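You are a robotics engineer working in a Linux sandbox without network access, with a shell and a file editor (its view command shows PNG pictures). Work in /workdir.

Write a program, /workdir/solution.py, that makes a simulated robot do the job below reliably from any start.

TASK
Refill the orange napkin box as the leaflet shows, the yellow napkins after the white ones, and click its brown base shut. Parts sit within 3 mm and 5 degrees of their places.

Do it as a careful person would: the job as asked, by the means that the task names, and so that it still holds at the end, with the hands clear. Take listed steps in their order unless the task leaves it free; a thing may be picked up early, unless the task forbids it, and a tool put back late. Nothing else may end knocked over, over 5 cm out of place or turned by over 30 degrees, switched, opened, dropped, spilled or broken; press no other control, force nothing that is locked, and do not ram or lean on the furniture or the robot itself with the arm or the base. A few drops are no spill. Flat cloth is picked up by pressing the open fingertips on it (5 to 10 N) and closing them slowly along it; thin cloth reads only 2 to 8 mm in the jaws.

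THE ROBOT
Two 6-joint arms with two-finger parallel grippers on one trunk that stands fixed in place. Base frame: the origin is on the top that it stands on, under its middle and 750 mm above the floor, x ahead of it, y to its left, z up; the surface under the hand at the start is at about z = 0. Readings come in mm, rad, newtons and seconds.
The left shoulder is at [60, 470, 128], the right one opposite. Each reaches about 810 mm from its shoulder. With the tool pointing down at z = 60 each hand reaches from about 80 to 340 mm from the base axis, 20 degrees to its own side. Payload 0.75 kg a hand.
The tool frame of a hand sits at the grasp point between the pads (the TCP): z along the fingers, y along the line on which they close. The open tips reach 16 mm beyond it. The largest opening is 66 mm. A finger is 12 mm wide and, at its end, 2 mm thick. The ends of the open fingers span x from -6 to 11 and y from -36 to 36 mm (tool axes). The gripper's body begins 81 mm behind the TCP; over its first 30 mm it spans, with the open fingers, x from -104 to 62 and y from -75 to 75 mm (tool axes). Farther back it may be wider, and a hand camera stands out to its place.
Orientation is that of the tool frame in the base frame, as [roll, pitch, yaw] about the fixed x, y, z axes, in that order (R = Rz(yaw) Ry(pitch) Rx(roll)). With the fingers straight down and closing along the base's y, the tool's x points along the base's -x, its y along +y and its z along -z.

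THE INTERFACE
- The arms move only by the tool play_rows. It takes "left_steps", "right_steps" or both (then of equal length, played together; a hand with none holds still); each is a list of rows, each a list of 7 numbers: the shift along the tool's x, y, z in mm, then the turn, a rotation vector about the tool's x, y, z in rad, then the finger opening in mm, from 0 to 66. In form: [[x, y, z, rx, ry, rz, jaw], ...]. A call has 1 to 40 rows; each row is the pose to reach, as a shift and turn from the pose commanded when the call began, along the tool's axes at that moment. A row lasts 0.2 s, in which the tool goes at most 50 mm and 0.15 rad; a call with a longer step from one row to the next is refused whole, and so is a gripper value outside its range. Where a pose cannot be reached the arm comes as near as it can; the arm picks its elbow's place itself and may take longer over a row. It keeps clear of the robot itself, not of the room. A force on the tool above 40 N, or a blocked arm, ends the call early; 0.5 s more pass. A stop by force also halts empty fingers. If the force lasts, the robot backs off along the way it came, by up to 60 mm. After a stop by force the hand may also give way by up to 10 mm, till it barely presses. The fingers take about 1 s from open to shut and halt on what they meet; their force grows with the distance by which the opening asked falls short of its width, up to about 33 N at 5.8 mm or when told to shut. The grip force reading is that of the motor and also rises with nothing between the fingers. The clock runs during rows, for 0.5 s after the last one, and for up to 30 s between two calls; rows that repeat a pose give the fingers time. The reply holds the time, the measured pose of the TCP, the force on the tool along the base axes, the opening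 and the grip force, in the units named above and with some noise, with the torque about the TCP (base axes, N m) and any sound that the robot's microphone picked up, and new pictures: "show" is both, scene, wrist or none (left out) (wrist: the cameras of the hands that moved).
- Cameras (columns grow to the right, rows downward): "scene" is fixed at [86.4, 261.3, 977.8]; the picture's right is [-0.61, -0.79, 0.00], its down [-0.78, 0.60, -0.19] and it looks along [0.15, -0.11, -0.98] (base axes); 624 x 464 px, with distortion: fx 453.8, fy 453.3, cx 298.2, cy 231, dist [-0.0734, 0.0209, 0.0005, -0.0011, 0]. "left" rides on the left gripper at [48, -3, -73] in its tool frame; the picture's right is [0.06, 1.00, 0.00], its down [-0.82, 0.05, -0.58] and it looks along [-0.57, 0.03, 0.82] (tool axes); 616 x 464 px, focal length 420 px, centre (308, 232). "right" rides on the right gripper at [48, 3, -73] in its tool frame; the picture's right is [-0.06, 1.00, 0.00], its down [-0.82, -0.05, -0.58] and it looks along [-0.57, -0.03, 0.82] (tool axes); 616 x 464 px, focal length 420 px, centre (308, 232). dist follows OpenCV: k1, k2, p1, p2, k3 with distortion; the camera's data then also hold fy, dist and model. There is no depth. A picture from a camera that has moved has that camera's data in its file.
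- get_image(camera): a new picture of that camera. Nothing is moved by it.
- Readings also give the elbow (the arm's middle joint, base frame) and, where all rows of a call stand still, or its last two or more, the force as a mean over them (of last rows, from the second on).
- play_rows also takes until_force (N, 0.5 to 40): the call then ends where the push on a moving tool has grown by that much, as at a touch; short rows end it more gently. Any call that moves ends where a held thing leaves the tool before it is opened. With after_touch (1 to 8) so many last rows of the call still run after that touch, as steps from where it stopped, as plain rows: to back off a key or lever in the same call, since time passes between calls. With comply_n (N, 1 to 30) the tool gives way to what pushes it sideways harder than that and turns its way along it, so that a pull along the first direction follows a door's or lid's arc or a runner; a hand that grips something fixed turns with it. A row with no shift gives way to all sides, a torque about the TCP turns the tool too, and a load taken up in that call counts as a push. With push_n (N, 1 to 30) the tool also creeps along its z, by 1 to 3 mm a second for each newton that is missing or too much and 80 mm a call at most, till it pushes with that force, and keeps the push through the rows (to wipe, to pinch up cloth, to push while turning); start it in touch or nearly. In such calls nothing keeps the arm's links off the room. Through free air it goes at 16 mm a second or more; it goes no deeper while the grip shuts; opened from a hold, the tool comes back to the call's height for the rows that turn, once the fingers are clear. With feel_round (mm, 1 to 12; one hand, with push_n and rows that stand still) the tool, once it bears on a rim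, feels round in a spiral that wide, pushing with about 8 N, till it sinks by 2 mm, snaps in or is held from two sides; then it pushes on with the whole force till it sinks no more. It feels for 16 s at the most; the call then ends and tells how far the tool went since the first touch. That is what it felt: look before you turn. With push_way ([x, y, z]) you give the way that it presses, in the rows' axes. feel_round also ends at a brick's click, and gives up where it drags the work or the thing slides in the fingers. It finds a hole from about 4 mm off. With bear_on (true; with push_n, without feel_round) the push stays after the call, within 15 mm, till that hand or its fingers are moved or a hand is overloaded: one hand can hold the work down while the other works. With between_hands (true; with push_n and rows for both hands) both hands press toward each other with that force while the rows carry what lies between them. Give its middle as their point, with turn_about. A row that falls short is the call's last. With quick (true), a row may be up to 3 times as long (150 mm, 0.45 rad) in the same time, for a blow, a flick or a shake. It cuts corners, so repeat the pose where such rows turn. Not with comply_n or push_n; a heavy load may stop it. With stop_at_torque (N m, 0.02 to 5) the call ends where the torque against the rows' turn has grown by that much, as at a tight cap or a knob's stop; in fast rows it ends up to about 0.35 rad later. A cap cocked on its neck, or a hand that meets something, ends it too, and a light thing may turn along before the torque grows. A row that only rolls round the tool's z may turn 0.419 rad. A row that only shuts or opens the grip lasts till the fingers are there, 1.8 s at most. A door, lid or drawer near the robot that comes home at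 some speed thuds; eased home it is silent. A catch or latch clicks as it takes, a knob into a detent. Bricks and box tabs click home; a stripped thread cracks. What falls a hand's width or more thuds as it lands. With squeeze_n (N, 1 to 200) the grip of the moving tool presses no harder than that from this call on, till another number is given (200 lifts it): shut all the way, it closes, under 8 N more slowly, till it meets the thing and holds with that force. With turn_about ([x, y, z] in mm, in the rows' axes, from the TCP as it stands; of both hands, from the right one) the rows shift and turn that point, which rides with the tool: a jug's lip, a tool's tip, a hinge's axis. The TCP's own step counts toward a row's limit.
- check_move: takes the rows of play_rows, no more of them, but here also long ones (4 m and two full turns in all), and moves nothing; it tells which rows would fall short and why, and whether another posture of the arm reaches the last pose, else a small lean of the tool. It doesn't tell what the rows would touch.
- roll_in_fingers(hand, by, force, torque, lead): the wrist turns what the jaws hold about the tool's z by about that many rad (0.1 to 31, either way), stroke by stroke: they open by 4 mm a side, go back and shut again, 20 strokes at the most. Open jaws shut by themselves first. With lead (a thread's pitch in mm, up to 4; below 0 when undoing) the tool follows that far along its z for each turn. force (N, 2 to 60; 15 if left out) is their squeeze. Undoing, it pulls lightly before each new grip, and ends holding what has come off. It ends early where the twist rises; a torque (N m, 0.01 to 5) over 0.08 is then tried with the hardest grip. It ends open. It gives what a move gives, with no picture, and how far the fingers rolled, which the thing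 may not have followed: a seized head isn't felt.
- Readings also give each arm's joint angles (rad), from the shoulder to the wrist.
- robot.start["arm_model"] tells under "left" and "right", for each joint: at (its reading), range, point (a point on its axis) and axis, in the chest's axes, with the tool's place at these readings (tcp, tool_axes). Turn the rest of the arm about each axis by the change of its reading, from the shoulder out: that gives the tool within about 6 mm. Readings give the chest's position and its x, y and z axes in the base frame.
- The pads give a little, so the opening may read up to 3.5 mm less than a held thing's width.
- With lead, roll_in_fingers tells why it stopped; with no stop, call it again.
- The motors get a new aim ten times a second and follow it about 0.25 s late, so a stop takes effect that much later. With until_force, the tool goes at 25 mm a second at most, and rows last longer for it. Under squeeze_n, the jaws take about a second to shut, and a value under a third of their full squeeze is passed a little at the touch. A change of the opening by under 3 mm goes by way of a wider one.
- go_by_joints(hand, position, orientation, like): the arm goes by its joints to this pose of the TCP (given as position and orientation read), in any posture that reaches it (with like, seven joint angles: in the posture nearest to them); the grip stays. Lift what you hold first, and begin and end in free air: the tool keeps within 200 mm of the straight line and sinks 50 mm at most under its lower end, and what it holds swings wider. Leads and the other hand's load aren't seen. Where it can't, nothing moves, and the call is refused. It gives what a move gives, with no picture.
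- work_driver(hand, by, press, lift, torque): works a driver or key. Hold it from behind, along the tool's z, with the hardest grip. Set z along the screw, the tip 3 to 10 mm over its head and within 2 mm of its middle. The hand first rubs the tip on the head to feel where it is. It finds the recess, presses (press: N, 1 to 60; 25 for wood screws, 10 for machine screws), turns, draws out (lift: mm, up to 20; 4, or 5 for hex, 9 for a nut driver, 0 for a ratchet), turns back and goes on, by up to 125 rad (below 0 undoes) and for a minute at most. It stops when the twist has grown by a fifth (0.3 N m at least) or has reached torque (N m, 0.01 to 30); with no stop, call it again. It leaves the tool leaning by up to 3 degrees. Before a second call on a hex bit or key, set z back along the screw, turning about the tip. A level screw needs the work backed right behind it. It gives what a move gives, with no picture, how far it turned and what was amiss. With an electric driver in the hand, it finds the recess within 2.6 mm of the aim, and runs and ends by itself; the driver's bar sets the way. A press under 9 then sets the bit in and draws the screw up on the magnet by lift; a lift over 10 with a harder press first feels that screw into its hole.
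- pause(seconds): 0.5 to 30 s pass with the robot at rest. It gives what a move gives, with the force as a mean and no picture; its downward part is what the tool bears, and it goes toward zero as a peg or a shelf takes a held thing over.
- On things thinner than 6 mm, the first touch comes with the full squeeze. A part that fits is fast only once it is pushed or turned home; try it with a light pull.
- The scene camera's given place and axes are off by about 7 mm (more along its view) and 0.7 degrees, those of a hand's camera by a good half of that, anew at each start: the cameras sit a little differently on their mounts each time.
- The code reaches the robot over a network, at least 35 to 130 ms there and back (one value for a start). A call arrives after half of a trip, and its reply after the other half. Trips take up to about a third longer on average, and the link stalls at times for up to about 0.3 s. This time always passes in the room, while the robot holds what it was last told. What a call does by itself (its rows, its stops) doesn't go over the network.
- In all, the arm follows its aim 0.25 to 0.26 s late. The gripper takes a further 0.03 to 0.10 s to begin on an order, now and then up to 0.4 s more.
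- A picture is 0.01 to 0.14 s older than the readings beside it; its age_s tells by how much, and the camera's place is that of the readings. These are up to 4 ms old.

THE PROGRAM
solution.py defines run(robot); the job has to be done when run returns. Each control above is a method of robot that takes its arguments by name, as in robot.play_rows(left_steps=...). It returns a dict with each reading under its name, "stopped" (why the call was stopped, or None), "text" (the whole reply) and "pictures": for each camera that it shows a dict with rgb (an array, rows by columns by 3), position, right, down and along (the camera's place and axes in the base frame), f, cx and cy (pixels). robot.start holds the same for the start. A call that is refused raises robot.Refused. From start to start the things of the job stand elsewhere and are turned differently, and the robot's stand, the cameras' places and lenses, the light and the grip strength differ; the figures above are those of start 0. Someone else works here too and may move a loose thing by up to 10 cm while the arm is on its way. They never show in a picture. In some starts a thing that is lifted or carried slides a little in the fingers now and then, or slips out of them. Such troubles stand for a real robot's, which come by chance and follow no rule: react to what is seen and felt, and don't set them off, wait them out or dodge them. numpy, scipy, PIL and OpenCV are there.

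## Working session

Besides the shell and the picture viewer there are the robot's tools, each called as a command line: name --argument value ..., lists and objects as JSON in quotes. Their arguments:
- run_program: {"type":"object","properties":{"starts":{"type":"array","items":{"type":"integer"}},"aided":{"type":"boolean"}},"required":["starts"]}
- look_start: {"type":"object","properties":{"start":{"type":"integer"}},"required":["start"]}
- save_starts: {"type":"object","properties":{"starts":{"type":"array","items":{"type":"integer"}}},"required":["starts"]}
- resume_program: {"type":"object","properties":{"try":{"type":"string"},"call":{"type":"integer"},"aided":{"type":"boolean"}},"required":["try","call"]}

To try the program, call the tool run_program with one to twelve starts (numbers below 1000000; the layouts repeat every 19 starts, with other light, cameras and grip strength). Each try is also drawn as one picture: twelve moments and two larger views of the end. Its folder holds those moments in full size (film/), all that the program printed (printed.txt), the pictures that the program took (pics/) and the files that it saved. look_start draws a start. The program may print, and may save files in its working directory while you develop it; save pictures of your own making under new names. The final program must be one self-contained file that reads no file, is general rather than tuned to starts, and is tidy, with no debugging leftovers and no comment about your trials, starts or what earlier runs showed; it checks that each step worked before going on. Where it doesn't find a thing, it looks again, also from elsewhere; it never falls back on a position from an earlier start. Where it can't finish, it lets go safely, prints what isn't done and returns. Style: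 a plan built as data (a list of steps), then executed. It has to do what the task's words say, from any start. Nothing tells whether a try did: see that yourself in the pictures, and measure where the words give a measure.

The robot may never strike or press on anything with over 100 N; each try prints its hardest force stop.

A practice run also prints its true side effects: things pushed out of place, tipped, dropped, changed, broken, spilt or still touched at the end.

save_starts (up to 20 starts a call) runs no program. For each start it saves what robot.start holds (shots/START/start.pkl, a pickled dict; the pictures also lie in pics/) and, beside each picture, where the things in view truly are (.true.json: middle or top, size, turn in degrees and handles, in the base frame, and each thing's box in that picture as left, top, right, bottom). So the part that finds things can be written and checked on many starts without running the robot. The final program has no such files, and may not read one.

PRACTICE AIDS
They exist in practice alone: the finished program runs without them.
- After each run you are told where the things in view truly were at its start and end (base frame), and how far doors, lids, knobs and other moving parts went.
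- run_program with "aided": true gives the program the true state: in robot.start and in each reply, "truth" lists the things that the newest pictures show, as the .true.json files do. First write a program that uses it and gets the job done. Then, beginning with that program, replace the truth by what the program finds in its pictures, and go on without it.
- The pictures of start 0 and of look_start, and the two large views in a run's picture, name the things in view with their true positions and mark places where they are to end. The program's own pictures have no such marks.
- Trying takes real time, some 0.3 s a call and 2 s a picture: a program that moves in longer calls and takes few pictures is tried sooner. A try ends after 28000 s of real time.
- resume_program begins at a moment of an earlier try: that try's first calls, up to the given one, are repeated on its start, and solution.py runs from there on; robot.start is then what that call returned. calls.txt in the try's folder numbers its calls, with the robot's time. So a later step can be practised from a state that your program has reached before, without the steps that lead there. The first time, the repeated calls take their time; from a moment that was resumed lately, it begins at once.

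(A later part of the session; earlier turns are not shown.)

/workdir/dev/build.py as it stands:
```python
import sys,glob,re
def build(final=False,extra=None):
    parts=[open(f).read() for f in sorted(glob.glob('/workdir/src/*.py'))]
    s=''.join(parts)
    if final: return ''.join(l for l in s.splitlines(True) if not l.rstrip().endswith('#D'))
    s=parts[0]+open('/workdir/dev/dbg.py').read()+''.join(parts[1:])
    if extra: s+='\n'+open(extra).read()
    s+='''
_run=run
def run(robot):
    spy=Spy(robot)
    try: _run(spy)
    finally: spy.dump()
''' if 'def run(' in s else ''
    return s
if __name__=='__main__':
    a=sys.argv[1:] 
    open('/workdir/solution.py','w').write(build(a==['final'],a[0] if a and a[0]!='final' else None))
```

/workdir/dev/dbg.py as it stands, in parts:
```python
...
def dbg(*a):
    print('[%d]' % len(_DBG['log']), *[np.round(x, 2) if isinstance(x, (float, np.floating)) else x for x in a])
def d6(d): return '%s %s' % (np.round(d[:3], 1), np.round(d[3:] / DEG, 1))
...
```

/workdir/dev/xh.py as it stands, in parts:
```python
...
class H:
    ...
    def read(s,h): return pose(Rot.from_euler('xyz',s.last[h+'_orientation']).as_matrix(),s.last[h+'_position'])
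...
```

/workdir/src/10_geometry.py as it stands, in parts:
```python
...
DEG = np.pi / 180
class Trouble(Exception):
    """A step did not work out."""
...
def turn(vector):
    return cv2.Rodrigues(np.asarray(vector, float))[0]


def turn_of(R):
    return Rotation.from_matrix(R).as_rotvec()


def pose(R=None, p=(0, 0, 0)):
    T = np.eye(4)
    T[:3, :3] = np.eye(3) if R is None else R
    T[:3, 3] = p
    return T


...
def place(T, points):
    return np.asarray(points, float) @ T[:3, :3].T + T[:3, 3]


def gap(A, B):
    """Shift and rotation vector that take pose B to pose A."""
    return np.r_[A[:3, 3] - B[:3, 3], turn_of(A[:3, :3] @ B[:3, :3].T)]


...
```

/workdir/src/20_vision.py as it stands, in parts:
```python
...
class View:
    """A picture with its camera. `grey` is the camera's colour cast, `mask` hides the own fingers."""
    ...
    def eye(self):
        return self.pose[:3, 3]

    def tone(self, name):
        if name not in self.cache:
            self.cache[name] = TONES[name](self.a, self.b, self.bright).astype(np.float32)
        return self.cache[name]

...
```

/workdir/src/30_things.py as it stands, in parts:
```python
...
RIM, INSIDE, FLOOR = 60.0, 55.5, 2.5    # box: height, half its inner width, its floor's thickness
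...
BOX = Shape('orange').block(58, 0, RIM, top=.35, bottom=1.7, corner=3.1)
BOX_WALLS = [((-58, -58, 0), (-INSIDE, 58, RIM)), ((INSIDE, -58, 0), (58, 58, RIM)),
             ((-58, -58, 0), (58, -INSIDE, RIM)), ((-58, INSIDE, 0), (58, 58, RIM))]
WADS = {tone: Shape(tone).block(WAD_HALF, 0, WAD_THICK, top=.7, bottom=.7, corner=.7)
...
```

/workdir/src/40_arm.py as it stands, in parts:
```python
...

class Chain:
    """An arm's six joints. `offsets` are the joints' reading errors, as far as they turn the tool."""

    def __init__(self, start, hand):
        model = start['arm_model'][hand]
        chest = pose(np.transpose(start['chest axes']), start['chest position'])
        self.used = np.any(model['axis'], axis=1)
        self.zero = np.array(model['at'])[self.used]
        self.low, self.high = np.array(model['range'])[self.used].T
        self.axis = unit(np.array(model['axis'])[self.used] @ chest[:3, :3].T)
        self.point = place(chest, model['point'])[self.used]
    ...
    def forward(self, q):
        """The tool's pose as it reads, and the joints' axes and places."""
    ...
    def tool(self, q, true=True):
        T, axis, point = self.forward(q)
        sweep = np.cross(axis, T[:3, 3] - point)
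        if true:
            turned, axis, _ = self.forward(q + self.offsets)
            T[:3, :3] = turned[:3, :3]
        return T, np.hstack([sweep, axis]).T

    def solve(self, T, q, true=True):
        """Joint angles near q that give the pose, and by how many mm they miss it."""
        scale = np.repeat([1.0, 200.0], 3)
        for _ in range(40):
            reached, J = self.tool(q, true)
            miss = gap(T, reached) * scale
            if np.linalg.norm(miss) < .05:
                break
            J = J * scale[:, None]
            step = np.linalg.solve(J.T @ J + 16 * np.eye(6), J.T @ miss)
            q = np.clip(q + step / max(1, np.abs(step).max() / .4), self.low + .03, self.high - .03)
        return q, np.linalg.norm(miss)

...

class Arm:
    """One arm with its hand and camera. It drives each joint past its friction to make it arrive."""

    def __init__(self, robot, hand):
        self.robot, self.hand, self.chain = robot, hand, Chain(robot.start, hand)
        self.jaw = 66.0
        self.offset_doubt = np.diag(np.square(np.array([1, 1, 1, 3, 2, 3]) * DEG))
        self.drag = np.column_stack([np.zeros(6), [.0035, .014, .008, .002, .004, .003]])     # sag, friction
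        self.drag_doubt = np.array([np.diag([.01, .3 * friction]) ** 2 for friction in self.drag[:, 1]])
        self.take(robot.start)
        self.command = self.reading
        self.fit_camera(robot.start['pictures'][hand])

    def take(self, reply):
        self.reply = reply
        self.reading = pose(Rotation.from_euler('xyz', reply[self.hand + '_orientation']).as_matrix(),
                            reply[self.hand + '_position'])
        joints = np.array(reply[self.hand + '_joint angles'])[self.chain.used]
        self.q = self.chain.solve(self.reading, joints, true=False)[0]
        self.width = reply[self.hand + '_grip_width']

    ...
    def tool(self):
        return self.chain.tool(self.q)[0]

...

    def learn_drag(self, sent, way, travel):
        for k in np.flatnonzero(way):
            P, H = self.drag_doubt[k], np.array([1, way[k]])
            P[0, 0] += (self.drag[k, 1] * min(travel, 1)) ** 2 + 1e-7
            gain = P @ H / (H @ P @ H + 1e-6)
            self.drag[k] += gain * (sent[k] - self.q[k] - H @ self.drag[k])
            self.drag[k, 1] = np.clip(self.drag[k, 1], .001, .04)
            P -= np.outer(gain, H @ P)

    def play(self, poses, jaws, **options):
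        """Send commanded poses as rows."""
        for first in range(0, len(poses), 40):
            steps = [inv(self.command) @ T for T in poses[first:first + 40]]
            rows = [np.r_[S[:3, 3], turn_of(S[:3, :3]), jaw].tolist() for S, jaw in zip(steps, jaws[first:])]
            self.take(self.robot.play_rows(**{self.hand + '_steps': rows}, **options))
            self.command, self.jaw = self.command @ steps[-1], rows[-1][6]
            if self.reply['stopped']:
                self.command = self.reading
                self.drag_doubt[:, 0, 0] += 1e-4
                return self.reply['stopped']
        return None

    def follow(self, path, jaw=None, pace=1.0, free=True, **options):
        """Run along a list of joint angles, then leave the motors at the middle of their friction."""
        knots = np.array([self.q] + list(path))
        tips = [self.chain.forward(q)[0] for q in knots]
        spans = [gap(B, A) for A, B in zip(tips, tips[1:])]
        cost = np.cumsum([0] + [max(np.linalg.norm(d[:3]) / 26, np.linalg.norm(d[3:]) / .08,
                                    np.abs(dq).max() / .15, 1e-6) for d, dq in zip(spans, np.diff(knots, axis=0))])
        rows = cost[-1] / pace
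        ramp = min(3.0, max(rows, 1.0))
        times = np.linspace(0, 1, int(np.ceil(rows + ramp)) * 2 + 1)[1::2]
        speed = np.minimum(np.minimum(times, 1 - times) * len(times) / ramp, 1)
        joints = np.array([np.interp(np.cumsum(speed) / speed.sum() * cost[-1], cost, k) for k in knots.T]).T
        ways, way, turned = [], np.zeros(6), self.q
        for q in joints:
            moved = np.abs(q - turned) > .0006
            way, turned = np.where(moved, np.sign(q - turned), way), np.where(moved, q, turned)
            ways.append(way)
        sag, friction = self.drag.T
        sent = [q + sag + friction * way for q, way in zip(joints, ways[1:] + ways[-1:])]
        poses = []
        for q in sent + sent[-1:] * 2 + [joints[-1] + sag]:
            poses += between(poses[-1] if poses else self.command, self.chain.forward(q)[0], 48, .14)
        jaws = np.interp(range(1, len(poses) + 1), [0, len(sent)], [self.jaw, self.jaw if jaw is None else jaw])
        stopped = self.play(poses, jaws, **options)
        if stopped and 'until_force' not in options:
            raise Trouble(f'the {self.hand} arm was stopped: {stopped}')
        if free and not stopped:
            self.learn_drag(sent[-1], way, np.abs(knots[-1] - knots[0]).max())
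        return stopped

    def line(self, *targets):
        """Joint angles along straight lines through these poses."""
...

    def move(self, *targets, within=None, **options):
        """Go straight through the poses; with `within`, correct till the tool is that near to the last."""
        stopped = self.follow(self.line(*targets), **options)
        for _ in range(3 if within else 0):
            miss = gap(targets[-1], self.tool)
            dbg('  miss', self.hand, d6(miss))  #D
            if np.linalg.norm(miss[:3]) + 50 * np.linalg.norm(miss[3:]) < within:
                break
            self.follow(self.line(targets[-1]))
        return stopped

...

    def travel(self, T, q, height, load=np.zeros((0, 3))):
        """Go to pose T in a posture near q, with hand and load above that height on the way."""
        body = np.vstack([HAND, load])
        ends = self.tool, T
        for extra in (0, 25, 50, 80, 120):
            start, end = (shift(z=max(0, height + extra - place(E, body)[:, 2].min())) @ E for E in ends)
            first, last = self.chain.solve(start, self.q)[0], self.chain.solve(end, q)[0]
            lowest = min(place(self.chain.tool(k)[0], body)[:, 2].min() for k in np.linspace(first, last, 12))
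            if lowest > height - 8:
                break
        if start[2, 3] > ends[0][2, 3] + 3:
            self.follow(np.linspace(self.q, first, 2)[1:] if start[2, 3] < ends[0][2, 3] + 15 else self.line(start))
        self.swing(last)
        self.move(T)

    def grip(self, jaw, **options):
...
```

View /workdir/v/a.png

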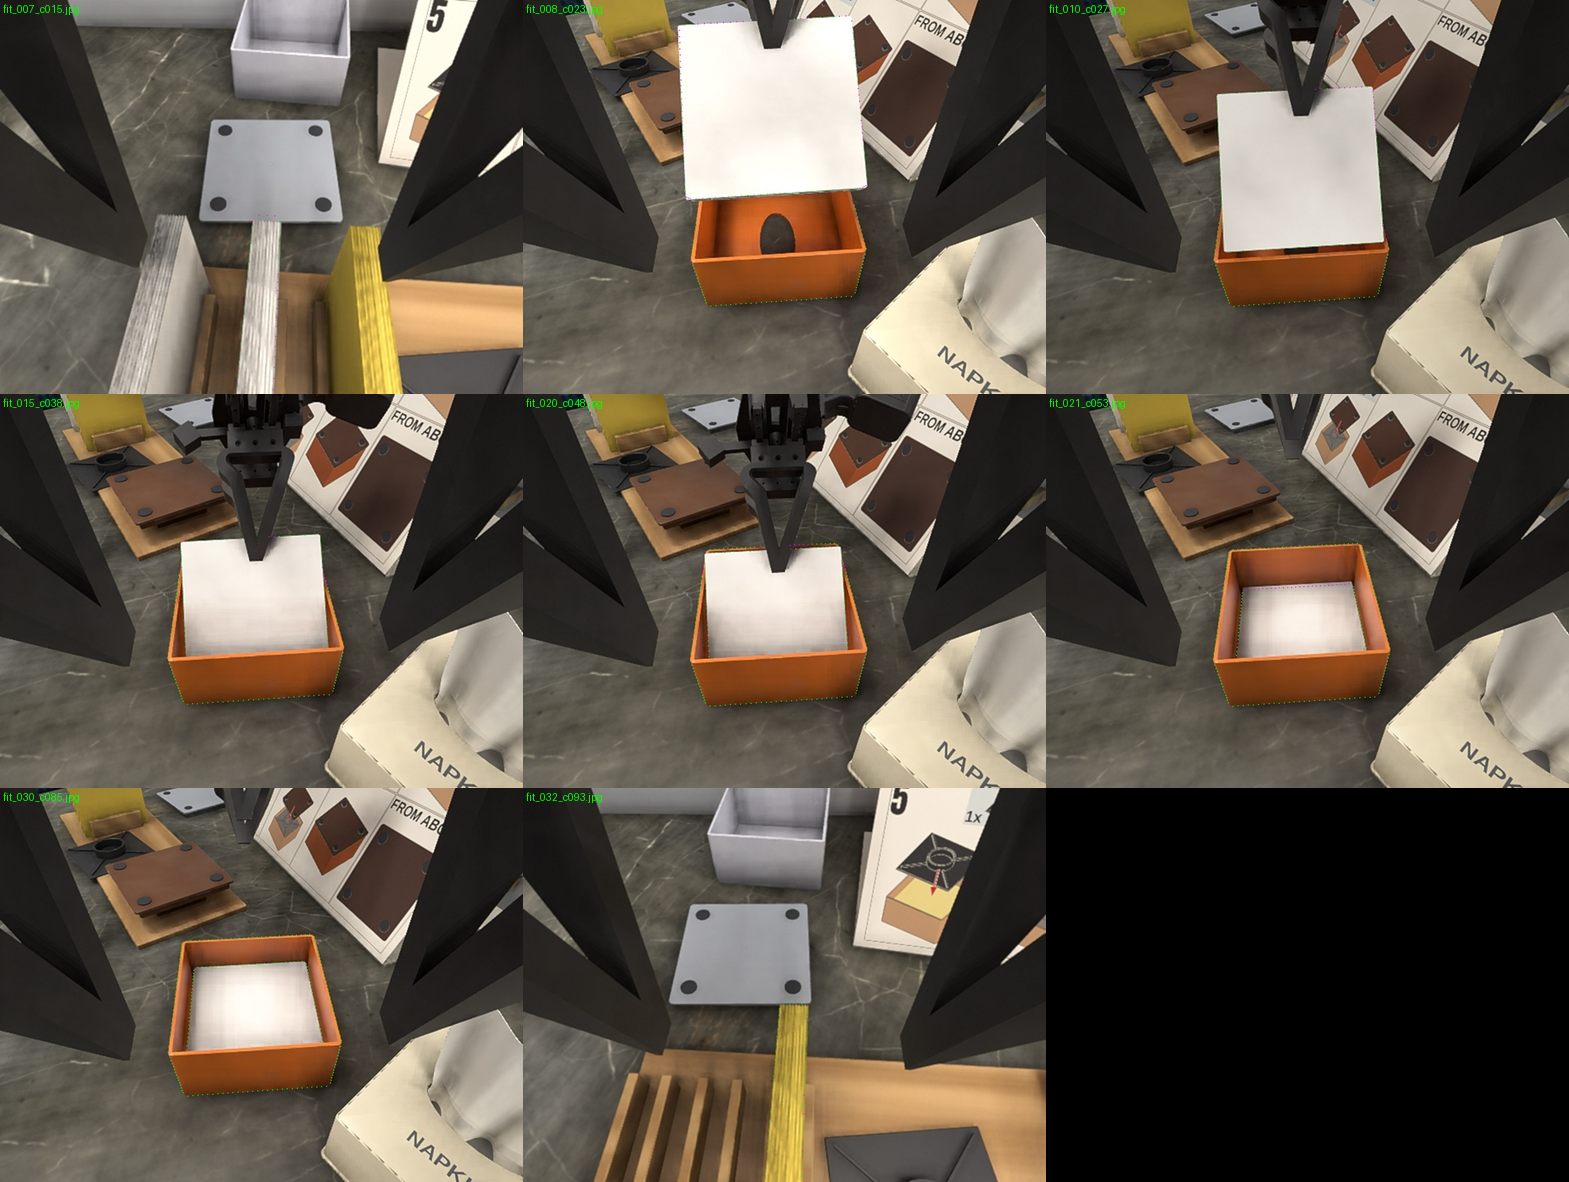

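```bash
cd /workdir && cat > dev/jl.py <<'E'
exec(open('dev/lib.py').read())
run,hand,a,b=sys.argv[1],sys.argv[2],int(sys.argv[3]),int(sys.argv[4])
st,L=pickle.load(open(glob.glob(f'runs/{run}*')[0]+'/log.pkl','rb'))
ch=Chain(st,hand); np.set_printoptions(precision=1,suppress=True,linewidth=220,formatter={'float':'{:6.1f}'.format})
rd=lambda r:pose(Rotation.from_euler('xyz',r[hand+'_orientation']).as_matrix(),r[hand+'_position'])
C=rd(st); q=np.array(st[hand+'_joint angles'])[ch.used]
for i,(n,k,r) in enumerate(L):
    if n=='go_by_joints' and k['hand']==hand: C=pose(Rotation.from_euler('xyz',k['orientation']).as_matrix(),k['position']); P=C
    elif n=='play_rows' and hand+'_steps' in k:
        S=[C@pose(turn(x[3:6]),x[:3]) for x in k[hand+'_steps']]; C=S[-1]; P=S[-2] if len(S)>1 else C
    else: continue
    q0=q; q=ch.solve(rd(r),np.array(r[hand+'_joint angles'])[ch.used],False)[0]
    if a<=i+1<=b: print(i+1,n[:4],len(k.get(hand+'_steps',[])),'moved',np.clip((q-q0)*1000,-999,999),'peak-q',(ch.solve(P,q,False)[0]-q)*1000,'rest-q',(ch.solve(C,q,False)[0]-q)*1000,np.array(r[hand+'_contact_force']))
E
python3 dev/jl.py 006 left 12 52
```

```text
12 go_b 0 moved [-417.5  -69.0   95.0 -146.4   25.3  999.0] peak-q [  -6.0  -22.7   -0.0    1.3    4.8    6.4] rest-q [  -6.0  -22.7   -0.0    1.3    4.8    6.4] [   5.1   -1.3    1.9]
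13 play 5 moved [  -4.2    8.3    1.9    5.8   -1.1    8.1] peak-q [  -5.8    2.6   -1.3    1.6   -2.4    1.7] rest-q [  -1.8  -12.0   -8.4   -0.1    1.3   -1.7] [   1.9    0.1    1.2]
14 play 2 moved [   0.0    0.0    0.0    0.0    0.0    0.0] peak-q [  -1.8  -12.0   -8.4   -0.1    1.3   -1.7] rest-q [  -1.8  -12.0   -8.4   -0.1    1.3   -1.7] [   1.9   -0.2    1.9]
16 play 8 moved [  -5.7   39.3  142.6   -1.1 -182.9   -7.6] peak-q [  -1.4    3.5   -2.0   -1.4   -5.5   -2.3] rest-q [   2.6  -10.2   -9.1   -0.2   -1.8    0.9] [   0.8    1.1   -0.4]
17 play 5 moved [   7.6   -0.6   -0.4   -2.4   -2.7    2.6] peak-q [   1.1   -9.7  -16.6    0.2   -4.4   -1.6] rest-q [  -2.8   -9.7   -9.5    1.7   -0.5   -1.6] [  -0.4   -0.7   -1.9]
18 play 5 moved [  -7.9   31.2   58.4    2.8  -90.6   -7.2] peak-q [  -0.7    5.0   -4.3    0.4   -2.9    1.0] rest-q [   2.1   -8.7  -11.6   -0.9    1.1    4.1] [  -0.5   -1.0   -1.5]
19 play 2 moved [  -0.2    0.5   -1.6    0.0    1.1   -0.2] peak-q [   2.3   -9.2  -10.0   -1.0   -0.0    4.3] rest-q [   2.3   -9.2  -10.0   -1.0   -0.0    4.3] [  -2.5    0.3   -0.3]
20 play 11 moved [   5.4  -83.2 -348.6   -2.1  432.5    3.3] peak-q [   4.3  -24.8  -12.9   -0.6    1.5    9.0] rest-q [   1.9  -11.3   -5.8    0.6   -2.4    6.3] [  -1.0    1.0   -1.8]
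21 go_b 0 moved [ 707.3  838.0 -808.5  836.1 -265.0  101.9] peak-q [   2.7   -7.7  -12.0   12.4   -9.6   -1.5] rest-q [   2.7   -7.7  -12.0   12.4   -9.6   -1.5] [  -6.4    7.9   -2.8]
22 play 6 moved [  -1.8    9.4  119.4   45.1  -99.1 -119.6] peak-q [  -2.8   -6.0   -0.9    6.4   -2.3   -5.5] rest-q [  -0.2  -19.6   -7.9    4.6    1.5   -2.5] [  -1.3    1.2   -0.8]
24 play 5 moved [  18.4   19.9  -27.9  -60.6    4.1   52.2] peak-q [   4.4   -6.7  -13.3    1.7    0.6    1.0] rest-q [   1.7  -20.3   -6.7    3.5   -3.2   -1.8] [  -1.6    2.7   -1.1]
26 play 6 moved [  -3.0   36.3   56.5   58.8  -59.1  -98.6] peak-q [  -5.0  -10.2    5.2    9.7   -4.0   -9.3] rest-q [  -2.2  -23.7   -1.6    7.8   -0.4   -6.3] [   1.3   -0.9    0.0]
28 play 5 moved [  -3.8   -1.1   16.5    7.3   -0.9  -15.9] peak-q [  -3.2  -43.8   -0.2    6.2    3.4   -0.5] rest-q [  -0.1  -30.2   -7.2    4.1   -0.0    2.9] [   0.8   -1.6    0.1]
30 play 5 moved [  -0.6   -2.5    6.0    2.2   -2.6   -2.9] peak-q [  -3.7  -47.5   -3.2    6.9    1.6    1.6] rest-q [  -0.6  -32.5  -10.1    4.9    1.6    1.6] [   4.3   -5.1   -0.2]
32 play 5 moved [   0.2   -0.4  -10.6   -3.4    3.1    4.6] peak-q [  -0.5  -49.3   -7.8    8.3    1.0   -1.0] rest-q [  -0.5  -33.8   -1.1    8.3   -2.6   -3.9] [  -1.1    1.5   -2.0]
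34 play 5 moved [  -0.3   -0.9    2.8    1.7   -0.4   -1.4] peak-q [  -0.5  -49.3    2.4    8.3   -0.9    3.0] rest-q [  -0.5  -33.4   -3.7    6.2   -0.9    0.3] [   3.8   -4.6   -0.3]
36 play 5 moved [  -1.6   -6.5    9.4    6.0   -5.2    5.8] peak-q [  -2.9  -44.3   -4.1    8.2   -0.7   -0.2] rest-q [   0.2  -28.2  -10.3    6.1    2.8   -3.1] [  -2.2    2.0   -2.6]
37 play 7 moved [   8.0   57.4   45.6   44.5  -70.0  -96.5] peak-q [   0.1   -6.4   -1.8    6.4   -1.1   -5.3] rest-q [  -3.0  -22.2   -7.9    4.3    2.1   -2.4] [  -2.0    1.8   -1.3]
39 play 5 moved [   1.4    4.0   12.6    1.9  -12.9    0.9] peak-q [   1.4   -9.7   -4.2    9.9    2.6   -6.7] rest-q [  -1.4  -26.1  -10.1    7.9    5.6   -3.9] [  -2.8    2.5   -1.1]
41 play 5 moved [  -2.5   -0.5   -0.7    7.8    3.5  -23.0] peak-q [  -2.8  -24.8  -17.4    5.3    9.2   -1.0] rest-q [   0.0  -24.8  -11.5    3.2    6.3    1.9] [  -1.0    1.0   -0.9]
43 play 5 moved [   0.3    0.1  -11.8   -0.5   10.4   11.3] peak-q [  -0.7  -25.8   -4.5    8.9   -1.8   -1.8] rest-q [  -0.7  -25.8    1.7    6.8   -5.0   -4.6] [   0.2   -1.5    0.3]
45 play 5 moved [   2.8    1.0    4.4   -6.0   -4.1    8.8] peak-q [   2.2   -6.9   -3.4    3.1   -1.6    2.1] rest-q [  -0.5  -23.1   -9.1    5.1    1.2   -0.4] [  -3.3    3.8   -1.1]
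47 play 5 moved [   0.7   10.5    0.1   -0.3   -5.6  -11.5] peak-q [   3.1   -8.0   -6.7    5.9   -3.3   -4.3] rest-q [   0.3  -24.4   -6.7    5.9   -0.5   -1.6] [  -2.1    2.5   -1.6]
49 play 2 moved [   0.1    0.3   -0.5   -0.1    0.1    0.3] peak-q [   0.2  -24.7   -6.2    6.0   -0.6   -1.9] rest-q [   0.2  -24.7   -6.2    6.0   -0.6   -1.9] [   2.3   -1.8   -1.0]
51 play 8 moved [ -33.1  -41.8   26.3  -11.0   34.0   -5.5] peak-q [  -5.3  -42.5   -3.9    4.0    7.6   -3.1] rest-q [  -2.5  -26.1   -9.3    6.1    4.8   -0.4] [   1.1   -2.0   -0.9]
52 play 9 moved [ -57.0  -98.6  -44.5  -49.7  136.3   91.0] peak-q [  -3.5  -48.6   -9.4    4.0    1.9   -1.8] rest-q [  -0.6  -32.1   -4.1    6.0   -1.1   -4.3] [   4.5   -3.6   -0.2]
```

```bash
cd /workdir && cat > dev/fr.py <<'E'
exec(open('dev/lib.py').read())
np.set_printoptions(precision=1,suppress=True,linewidth=220,formatter={'float':'{:6.1f}'.format})
def collect(d,hand):
    st,L=pickle.load(open(d+'/log.pkl','rb')); ch=Chain(st,hand)
    rd=lambda r:pose(Rotation.from_euler('xyz',r[hand+'_orientation']).as_matrix(),r[hand+'_position'])
    C=rd(st); q=np.array(st[hand+'_joint angles'])[ch.used]; out=[]
    for i,(n,k,r) in enumerate(L):
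        if n=='go_by_joints' and k['hand']==hand: C=pose(Rotation.from_euler('xyz',k['orientation']).as_matrix(),k['position']); P=C; S=None
        elif n=='play_rows' and hand+'_steps' in k:
            S=[C@pose(turn(x[3:6]),x[:3]) for x in k[hand+'_steps']]; C=S[-1]; P=S[-2] if len(S)>1 else C
        else: continue
        q0=q; q=ch.solve(rd(r),np.array(r[hand+'_joint angles'])[ch.used],False)[0]
        if r['stopped']: break
        if S is None or len(S)<5 or abs(q[4])<.3: continue
        qp=ch.solve(P,q,False)[0]; way=np.sign(np.round((qp-ch.solve(C,q,False)[0])/.0012))
        T,ax,pt=ch.forward(q); pts=[pt[2],pt[4],place(T,[-10,0,-100])]
        load=np.array([[np.cross(ax[j],p-pt[j])[2]*(j<lim)/100 for p,lim in zip(pts,(2,3,6))] for j in range(6)])
        out.append((q-q0,way,(qp-q)*1000,load))
    return out
D={(d,h):collect(d,h) for p in sys.argv[1:] for d in sorted(glob.glob(f'runs/{p}*')) for h in('left','right')}
for j in range(6):
    A=[];y=[];G=[]
    for g,(key,rows) in enumerate(D.items()):
        for mv,way,res,load in rows:
            if mv[j]*way[j]>.012: l=load[j]; A.append(np.r_[1,l,way[j],way[j]*np.abs(l[2])]); y.append(res[j]); G.append(g)
    A=np.array(A);y=np.array(y);G=np.array(G); x=np.linalg.solve(A.T@A+np.eye(6)*.05,A.T@y)
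    print(j,len(y),x,'rms %.1f'%(A@x-y).std())
    if len(D)>2:
        for g,key in enumerate(D):
            m=G==g
            if m.sum()>8:
                B=np.c_[np.ones(m.sum()),A[m,:4]@x[:4],A[m,4:]@x[4:]]; z=np.linalg.solve(B.T@B+np.eye(3)*.5,B.T@(y[m]-A[m]@x)); print('     ',key,m.sum(),'%.1f %.2f %.2f'%tuple(z),'rms %.1f'%(B@z-y[m]+A[m]@x).std())
E
python3 dev/fr.py 006; python3 - <<'E'
exec(open('/workdir/dev/lib.py').read())
st,L=pickle.load(open('runs/006_start0/log.pkl','rb'))
g=View(st['pictures']['right']).grey
for c in(53,85):
    v=View(L[c-1][2]['pictures']['right'],g)
    for y in range(225,262,2): print(c,y,v.raw[y,320],'%.2f %.2f'%(v.a[y,320],v.b[y,320]),'%.2f %.2f'%(v.tone('white')[y,320],v.tone('orange')[y,320]))
E
```

```text
0 6 [  -0.7    0.0    0.0    0.0    3.1    0.0] rms 1.5
1 25 [   9.5   -1.0    3.8    3.5    4.0    2.8] rms 2.2
2 26 [  -7.3    0.0   -0.3   -0.1    1.0    1.9] rms 2.9
3 14 [   1.0    0.0    0.0    7.3    1.1    2.4] rms 2.0
4 23 [   1.0    0.0    0.0   11.8    3.8   -3.6] rms 2.1
5 15 [  -1.9    0.0    0.0   -0.7    2.5    1.1] rms 2.9
53 225 [233 220 209] 0.01 -0.07 1.00 0.00
53 227 [229 218 206] 0.00 -0.07 1.00 0.00
53 229 [223 210 198] 0.01 -0.07 1.00 0.00
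53 231 [218 206 195] 0.01 -0.07 1.00 0.00
53 233 [212 200 189] 0.01 -0.07 1.00 0.00
53 235 [206 193 182] 0.01 -0.07 1.00 0.00
53 237 [207 195 184] 0.01 -0.07 1.00 0.00
53 239 [158 136 126] 0.11 -0.04 1.00 0.00
53 241 [95 50 29] 0.49 0.27 0.00 1.00
53 243 [115  61  35] 0.54 0.35 0.00 1.00
53 245 [124  67  40] 0.53 0.34 0.00 1.00
53 247 [130  69  40] 0.54 0.35 0.00 1.00
53 249 [139  73  43] 0.56 0.34 0.00 1.00
53 251 [145  77  46] 0.55 0.35 0.00 1.00
53 253 [151  82  49] 0.54 0.35 0.00 1.00
53 255 [156  84  50] 0.55 0.35 0.00 1.00
53 257 [159  85  51] 0.55 0.35 0.00 1.00
53 259 [160  86  51] 0.55 0.35 0.00 1.00
53 261 [161  86  52] 0.55 0.34 0.00 1.00
85 225 [255 252 243] -0.03 -0.09 1.00 0.00
85 227 [255 250 242] -0.03 -0.09 1.00 0.00
85 229 [255 251 242] -0.03 -0.09 1.00 0.00
85 231 [255 250 241] -0.02 -0.09 1.00 0.00
85 233 [250 242 233] -0.01 -0.08 1.00 0.00
85 235 [252 242 233] -0.01 -0.08 1.00 0.00
85 237 [246 237 229] -0.01 -0.09 1.00 0.00
85 239 [248 239 229] -0.01 -0.08 1.00 0.00
85 241 [244 235 225] -0.01 -0.08 1.00 0.00
85 243 [241 232 222] -0.01 -0.08 1.00 0.00
85 245 [235 226 215] -0.01 -0.08 1.00 0.00
85 247 [231 221 209] -0.00 -0.07 1.00 0.00
85 249 [225 215 204] -0.00 -0.07 1.00 0.00
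85 251 [221 210 199] 0.00 -0.07 1.00 0.00
85 253 [211 201 190] 0.00 -0.07 1.00 0.00
85 255 [225 209 199] 0.04 -0.06 1.00 0.00
85 257 [97 51 30] 0.45 0.25 0.00 0.76
85 259 [125  66  36] 0.56 0.42 0.00 1.00
85 261 [131  69  38] 0.56 0.42 0.00 1.00
```

```bash
cd /workdir && python3 - <<'E'
s=open('src/40_arm.py').read()
a=s.index('    def solve(self, T, q'); b=s.index('class Arm:')
s=s[:a]+'''    def solve(self, T, q, true=True, limited=True):
        """Joint angles near q that give the pose, and by how many mm they miss it."""
        scale, slack = np.repeat([1.0, 200.0], 3), np.repeat([-.03, -.03 if limited else 9], 3)
        for _ in range(30):
            reached, J = self.tool(q, true)
            miss = gap(T, reached) * scale
            if np.linalg.norm(miss) < .05:
                break
            J = J * scale[:, None]
            step = np.linalg.solve(J.T @ J + 16 * np.eye(6), J.T @ miss)
            q = np.clip(q + step / max(1, np.abs(step).max() / .5), self.low - slack, self.high + slack)
        return q, np.linalg.norm(miss)

    def postures(self, T):
        """The two postures for a pose: the wrist bent one way and the other."""
        wrist = T[:3, 3] - 200 * T[:3, 2] - self.point[1]
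        q = np.array([np.arctan2(wrist[1], wrist[0]) * np.sign(self.axis[0, 2]), 0, 1.5, 0, .8, 0])
        q[5] = turn_of(self.forward(q)[0][:3, :3].T @ T[:3, :3])[2] * np.sign(self.axis[5] @ self.tip[:3, 2])
        q = self.solve(T, q, limited=False)[0]
        both = q, q * [1, 1, 1, 1, -1, 1] + np.array([0, 0, 0, 1, 0, 1]) * np.pi
        return [self.solve(T, np.clip((q + np.pi) % (2 * np.pi) - np.pi, self.low, self.high))[0] for q in both]

    def levers(self, q):
        """The lever of the hand's weight about each joint, in units of 100 mm."""
        T, axis, point = self.forward(q)
        return np.cross(axis, place(T, (-10, 0, -100)) - point)[:, 2] / 100


class Drag:
    """How far each joint's command must lead it: sag under the hand's weight, and friction. Learnt on the way."""

    def __init__(self, chain):
        self.chain = chain
        self.terms = np.array([[0, 0, 3, 0], [8, 6.5, 5, 2.6], [-7, 0, 2, 1.2],
                               [0, 7, 1.5, 2], [0, 10, 3, 0], [0, 0, 2.5, 0]]) / 1000
        self.doubt = np.array([np.diag(np.square(np.array(d) / 1000)) for d in (
            [1, 0, 1, 0], [4, 1.5, 3, .7], [4, 1, 2, .5], [2, 3, 1, 1], [2, 3, 1, 1], [2, 0, 1, 0])])

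    def factors(self, q, way):
        lever = self.chain.levers(q)
        return np.column_stack([np.ones(6), lever, way, way * np.abs(lever)])

    def lead(self, q, way=np.zeros(6)):
        return (self.terms * self.factors(q, way)).sum(1)

    def learn(self, q, lead, way):
        for k in np.flatnonzero(way):
            P, H = self.doubt[k], self.factors(q, way)[k]
            P[0, 0] += 1e-6
            gain = P @ H / (H @ P @ H + 1.5e-6)
            self.terms[k] += gain * (lead[k] - H @ self.terms[k])
            P -= np.outer(gain, H @ P)


'''+s[b:]
a=s.index("        self.drag = np.column_stack"); b=s.index("        self.take(robot.start)")
s=s[:a]+"        self.drag = Drag(self.chain)\n"+s[b:]
a=s.index("    def learn_drag"); b=s.index("    def play(")
s=s[:a]+s[b:]
s=s.replace("                self.drag_doubt[:, 0, 0] += 1e-4\n","                self.drag.doubt[:, 0, 0] += 1e-4\n")
a=s.index("        ways, way, turned"); b=s.index("        poses = []")
s=s[:a]+'''        ways, way, turned, run = [], np.zeros(6), self.q, self.q
        for q in joints:
            moved = np.abs(q - turned) > .0008
            run = np.where(moved & (np.sign(q - turned) != way), turned, run)
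            way, turned = np.where(moved, np.sign(q - turned), way), np.where(moved, q, turned)
            ways.append(way)
        sent = [q + self.drag.lead(q, way) for q, way in zip(joints, ways[1:] + ways[-1:])]
'''+s[b:]
s=s.replace("[joints[-1] + sag]","[joints[-1] + self.drag.lead(joints[-1])]")
s=s.replace("self.learn_drag(sent[-1], way, np.abs(knots[-1] - knots[0]).max())","self.drag.learn(self.q, sent[-1] - self.q, way * (np.abs(joints[-1] - run) > .7 * RUN_UP))")
a=s.index("    def move(self"); b=s.index("    def travel(")
s=s[:a]+'''    def move(self, *targets, **options):
        stopped = self.follow(self.line(*targets), **options)
        dbg('  moved', self.hand, d6(gap(self.tool, targets[-1])))  #D
        return stopped

    def settle(self, T, **options):
        """Arrive at a pose in free air as exactly as the joints allow: each takes a short run-up from above."""
        path = self.line(T)
        down = np.linalg.lstsq(self.chain.tool(path[-1])[1], [0, 0, -1, 0, 0, 0], rcond=1e-5)[0]
        run_up = RUN_UP * np.where(down < -2e-4, -1, 1)
        self.follow(path[:-2] + [path[-1] - run_up, path[-1] - run_up, path[-1]], **options)
        dbg('  settled', self.hand, d6(gap(self.tool, T)))  #D

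    def swing(self, q, splits=2):
        """Go to a posture by the joints, in free air."""
        sent, like = q + self.drag.lead(q, np.sign(q - self.q) * (np.abs(q - self.q) > .01)), np.zeros(7)
        T, like[self.chain.used] = self.chain.forward(sent)[0], sent
        try:
            self.take(self.robot.go_by_joints(
                hand=self.hand, position=T[:3, 3].tolist(), like=like.tolist(),
                orientation=Rotation.from_matrix(T[:3, :3]).as_euler('xyz').tolist()))
        except self.robot.Refused as refusal:
            dbg('  refused', refusal)  #D
            if not splits:
                raise Trouble(f'the {self.hand} arm finds no way: {refusal}')
            self.swing((self.q + q) / 2, splits - 1)
            return self.swing(q, splits - 1)
        self.command = T
        dbg('  swing', self.hand, (self.q / DEG).round(), (self.q - q) * 1000, self.reply['time_s'])  #D
        if self.reply['stopped']:
            self.command = self.reading
            raise Trouble(f'the {self.hand} arm was stopped: {self.reply["stopped"]}')

'''+s[b:]
s=s.replace('''        if start[2, 3] > ends[0][2, 3] + 3:
            self.follow(np.linspace(self.q, first, 2)[1:] if start[2, 3] < ends[0][2, 3] + 15 else self.line(start))
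        self.swing(last)
        self.move(T)
''','''        if start[2, 3] > ends[0][2, 3] + 3:
            self.follow(np.linspace(self.q, first, 4)[1:])
        self.swing(last)
        self.settle(T)
''')
s=s.replace('''

class Chain:''','''
RUN_UP = np.array([8, 16, 16, 10, 10, 10]) / 1000    # turns after which the joints slide evenly


class Chain:''')
s=s.replace("np.abs(dq).max() / .15, 1e-6)","np.abs(dq).max() / .15, .8)")
open('src/40_arm.py','w').write(s)
s=open('src/30_things.py').read()
s=s.replace('''BOX_WALLS = [((-58, -58, 0), (-INSIDE, 58, RIM)), ((INSIDE, -58, 0), (58, 58, RIM)),
             ((-58, -58, 0), (58, -INSIDE, RIM)), ((-58, INSIDE, 0), (58, 58, RIM))]''','''BOX_WALLS = [((-58, -58, 0), (-57, 58, RIM + 1)), ((57, -58, 0), (58, 58, RIM + 1)),
             ((-58, -58, 0), (58, -57, RIM + 1)), ((-58, 57, 0), (58, 58, RIM + 1))]''')
open('src/30_things.py','w').write(s)
E
grep -n "max(np.linalg.norm(d\[:3\]) / 26" -A3 src/40_arm.py
```

```text
165:        cost = np.cumsum([0] + [max(np.linalg.norm(d[:3]) / 26, np.linalg.norm(d[3:]) / .08,
166-                                    np.abs(dq).max() / .15, .8) for d, dq in zip(spans, np.diff(knots, axis=0))])
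167-        rows = cost[-1] / pace
168-        ramp = min(3.0, max(rows, 1.0))
```

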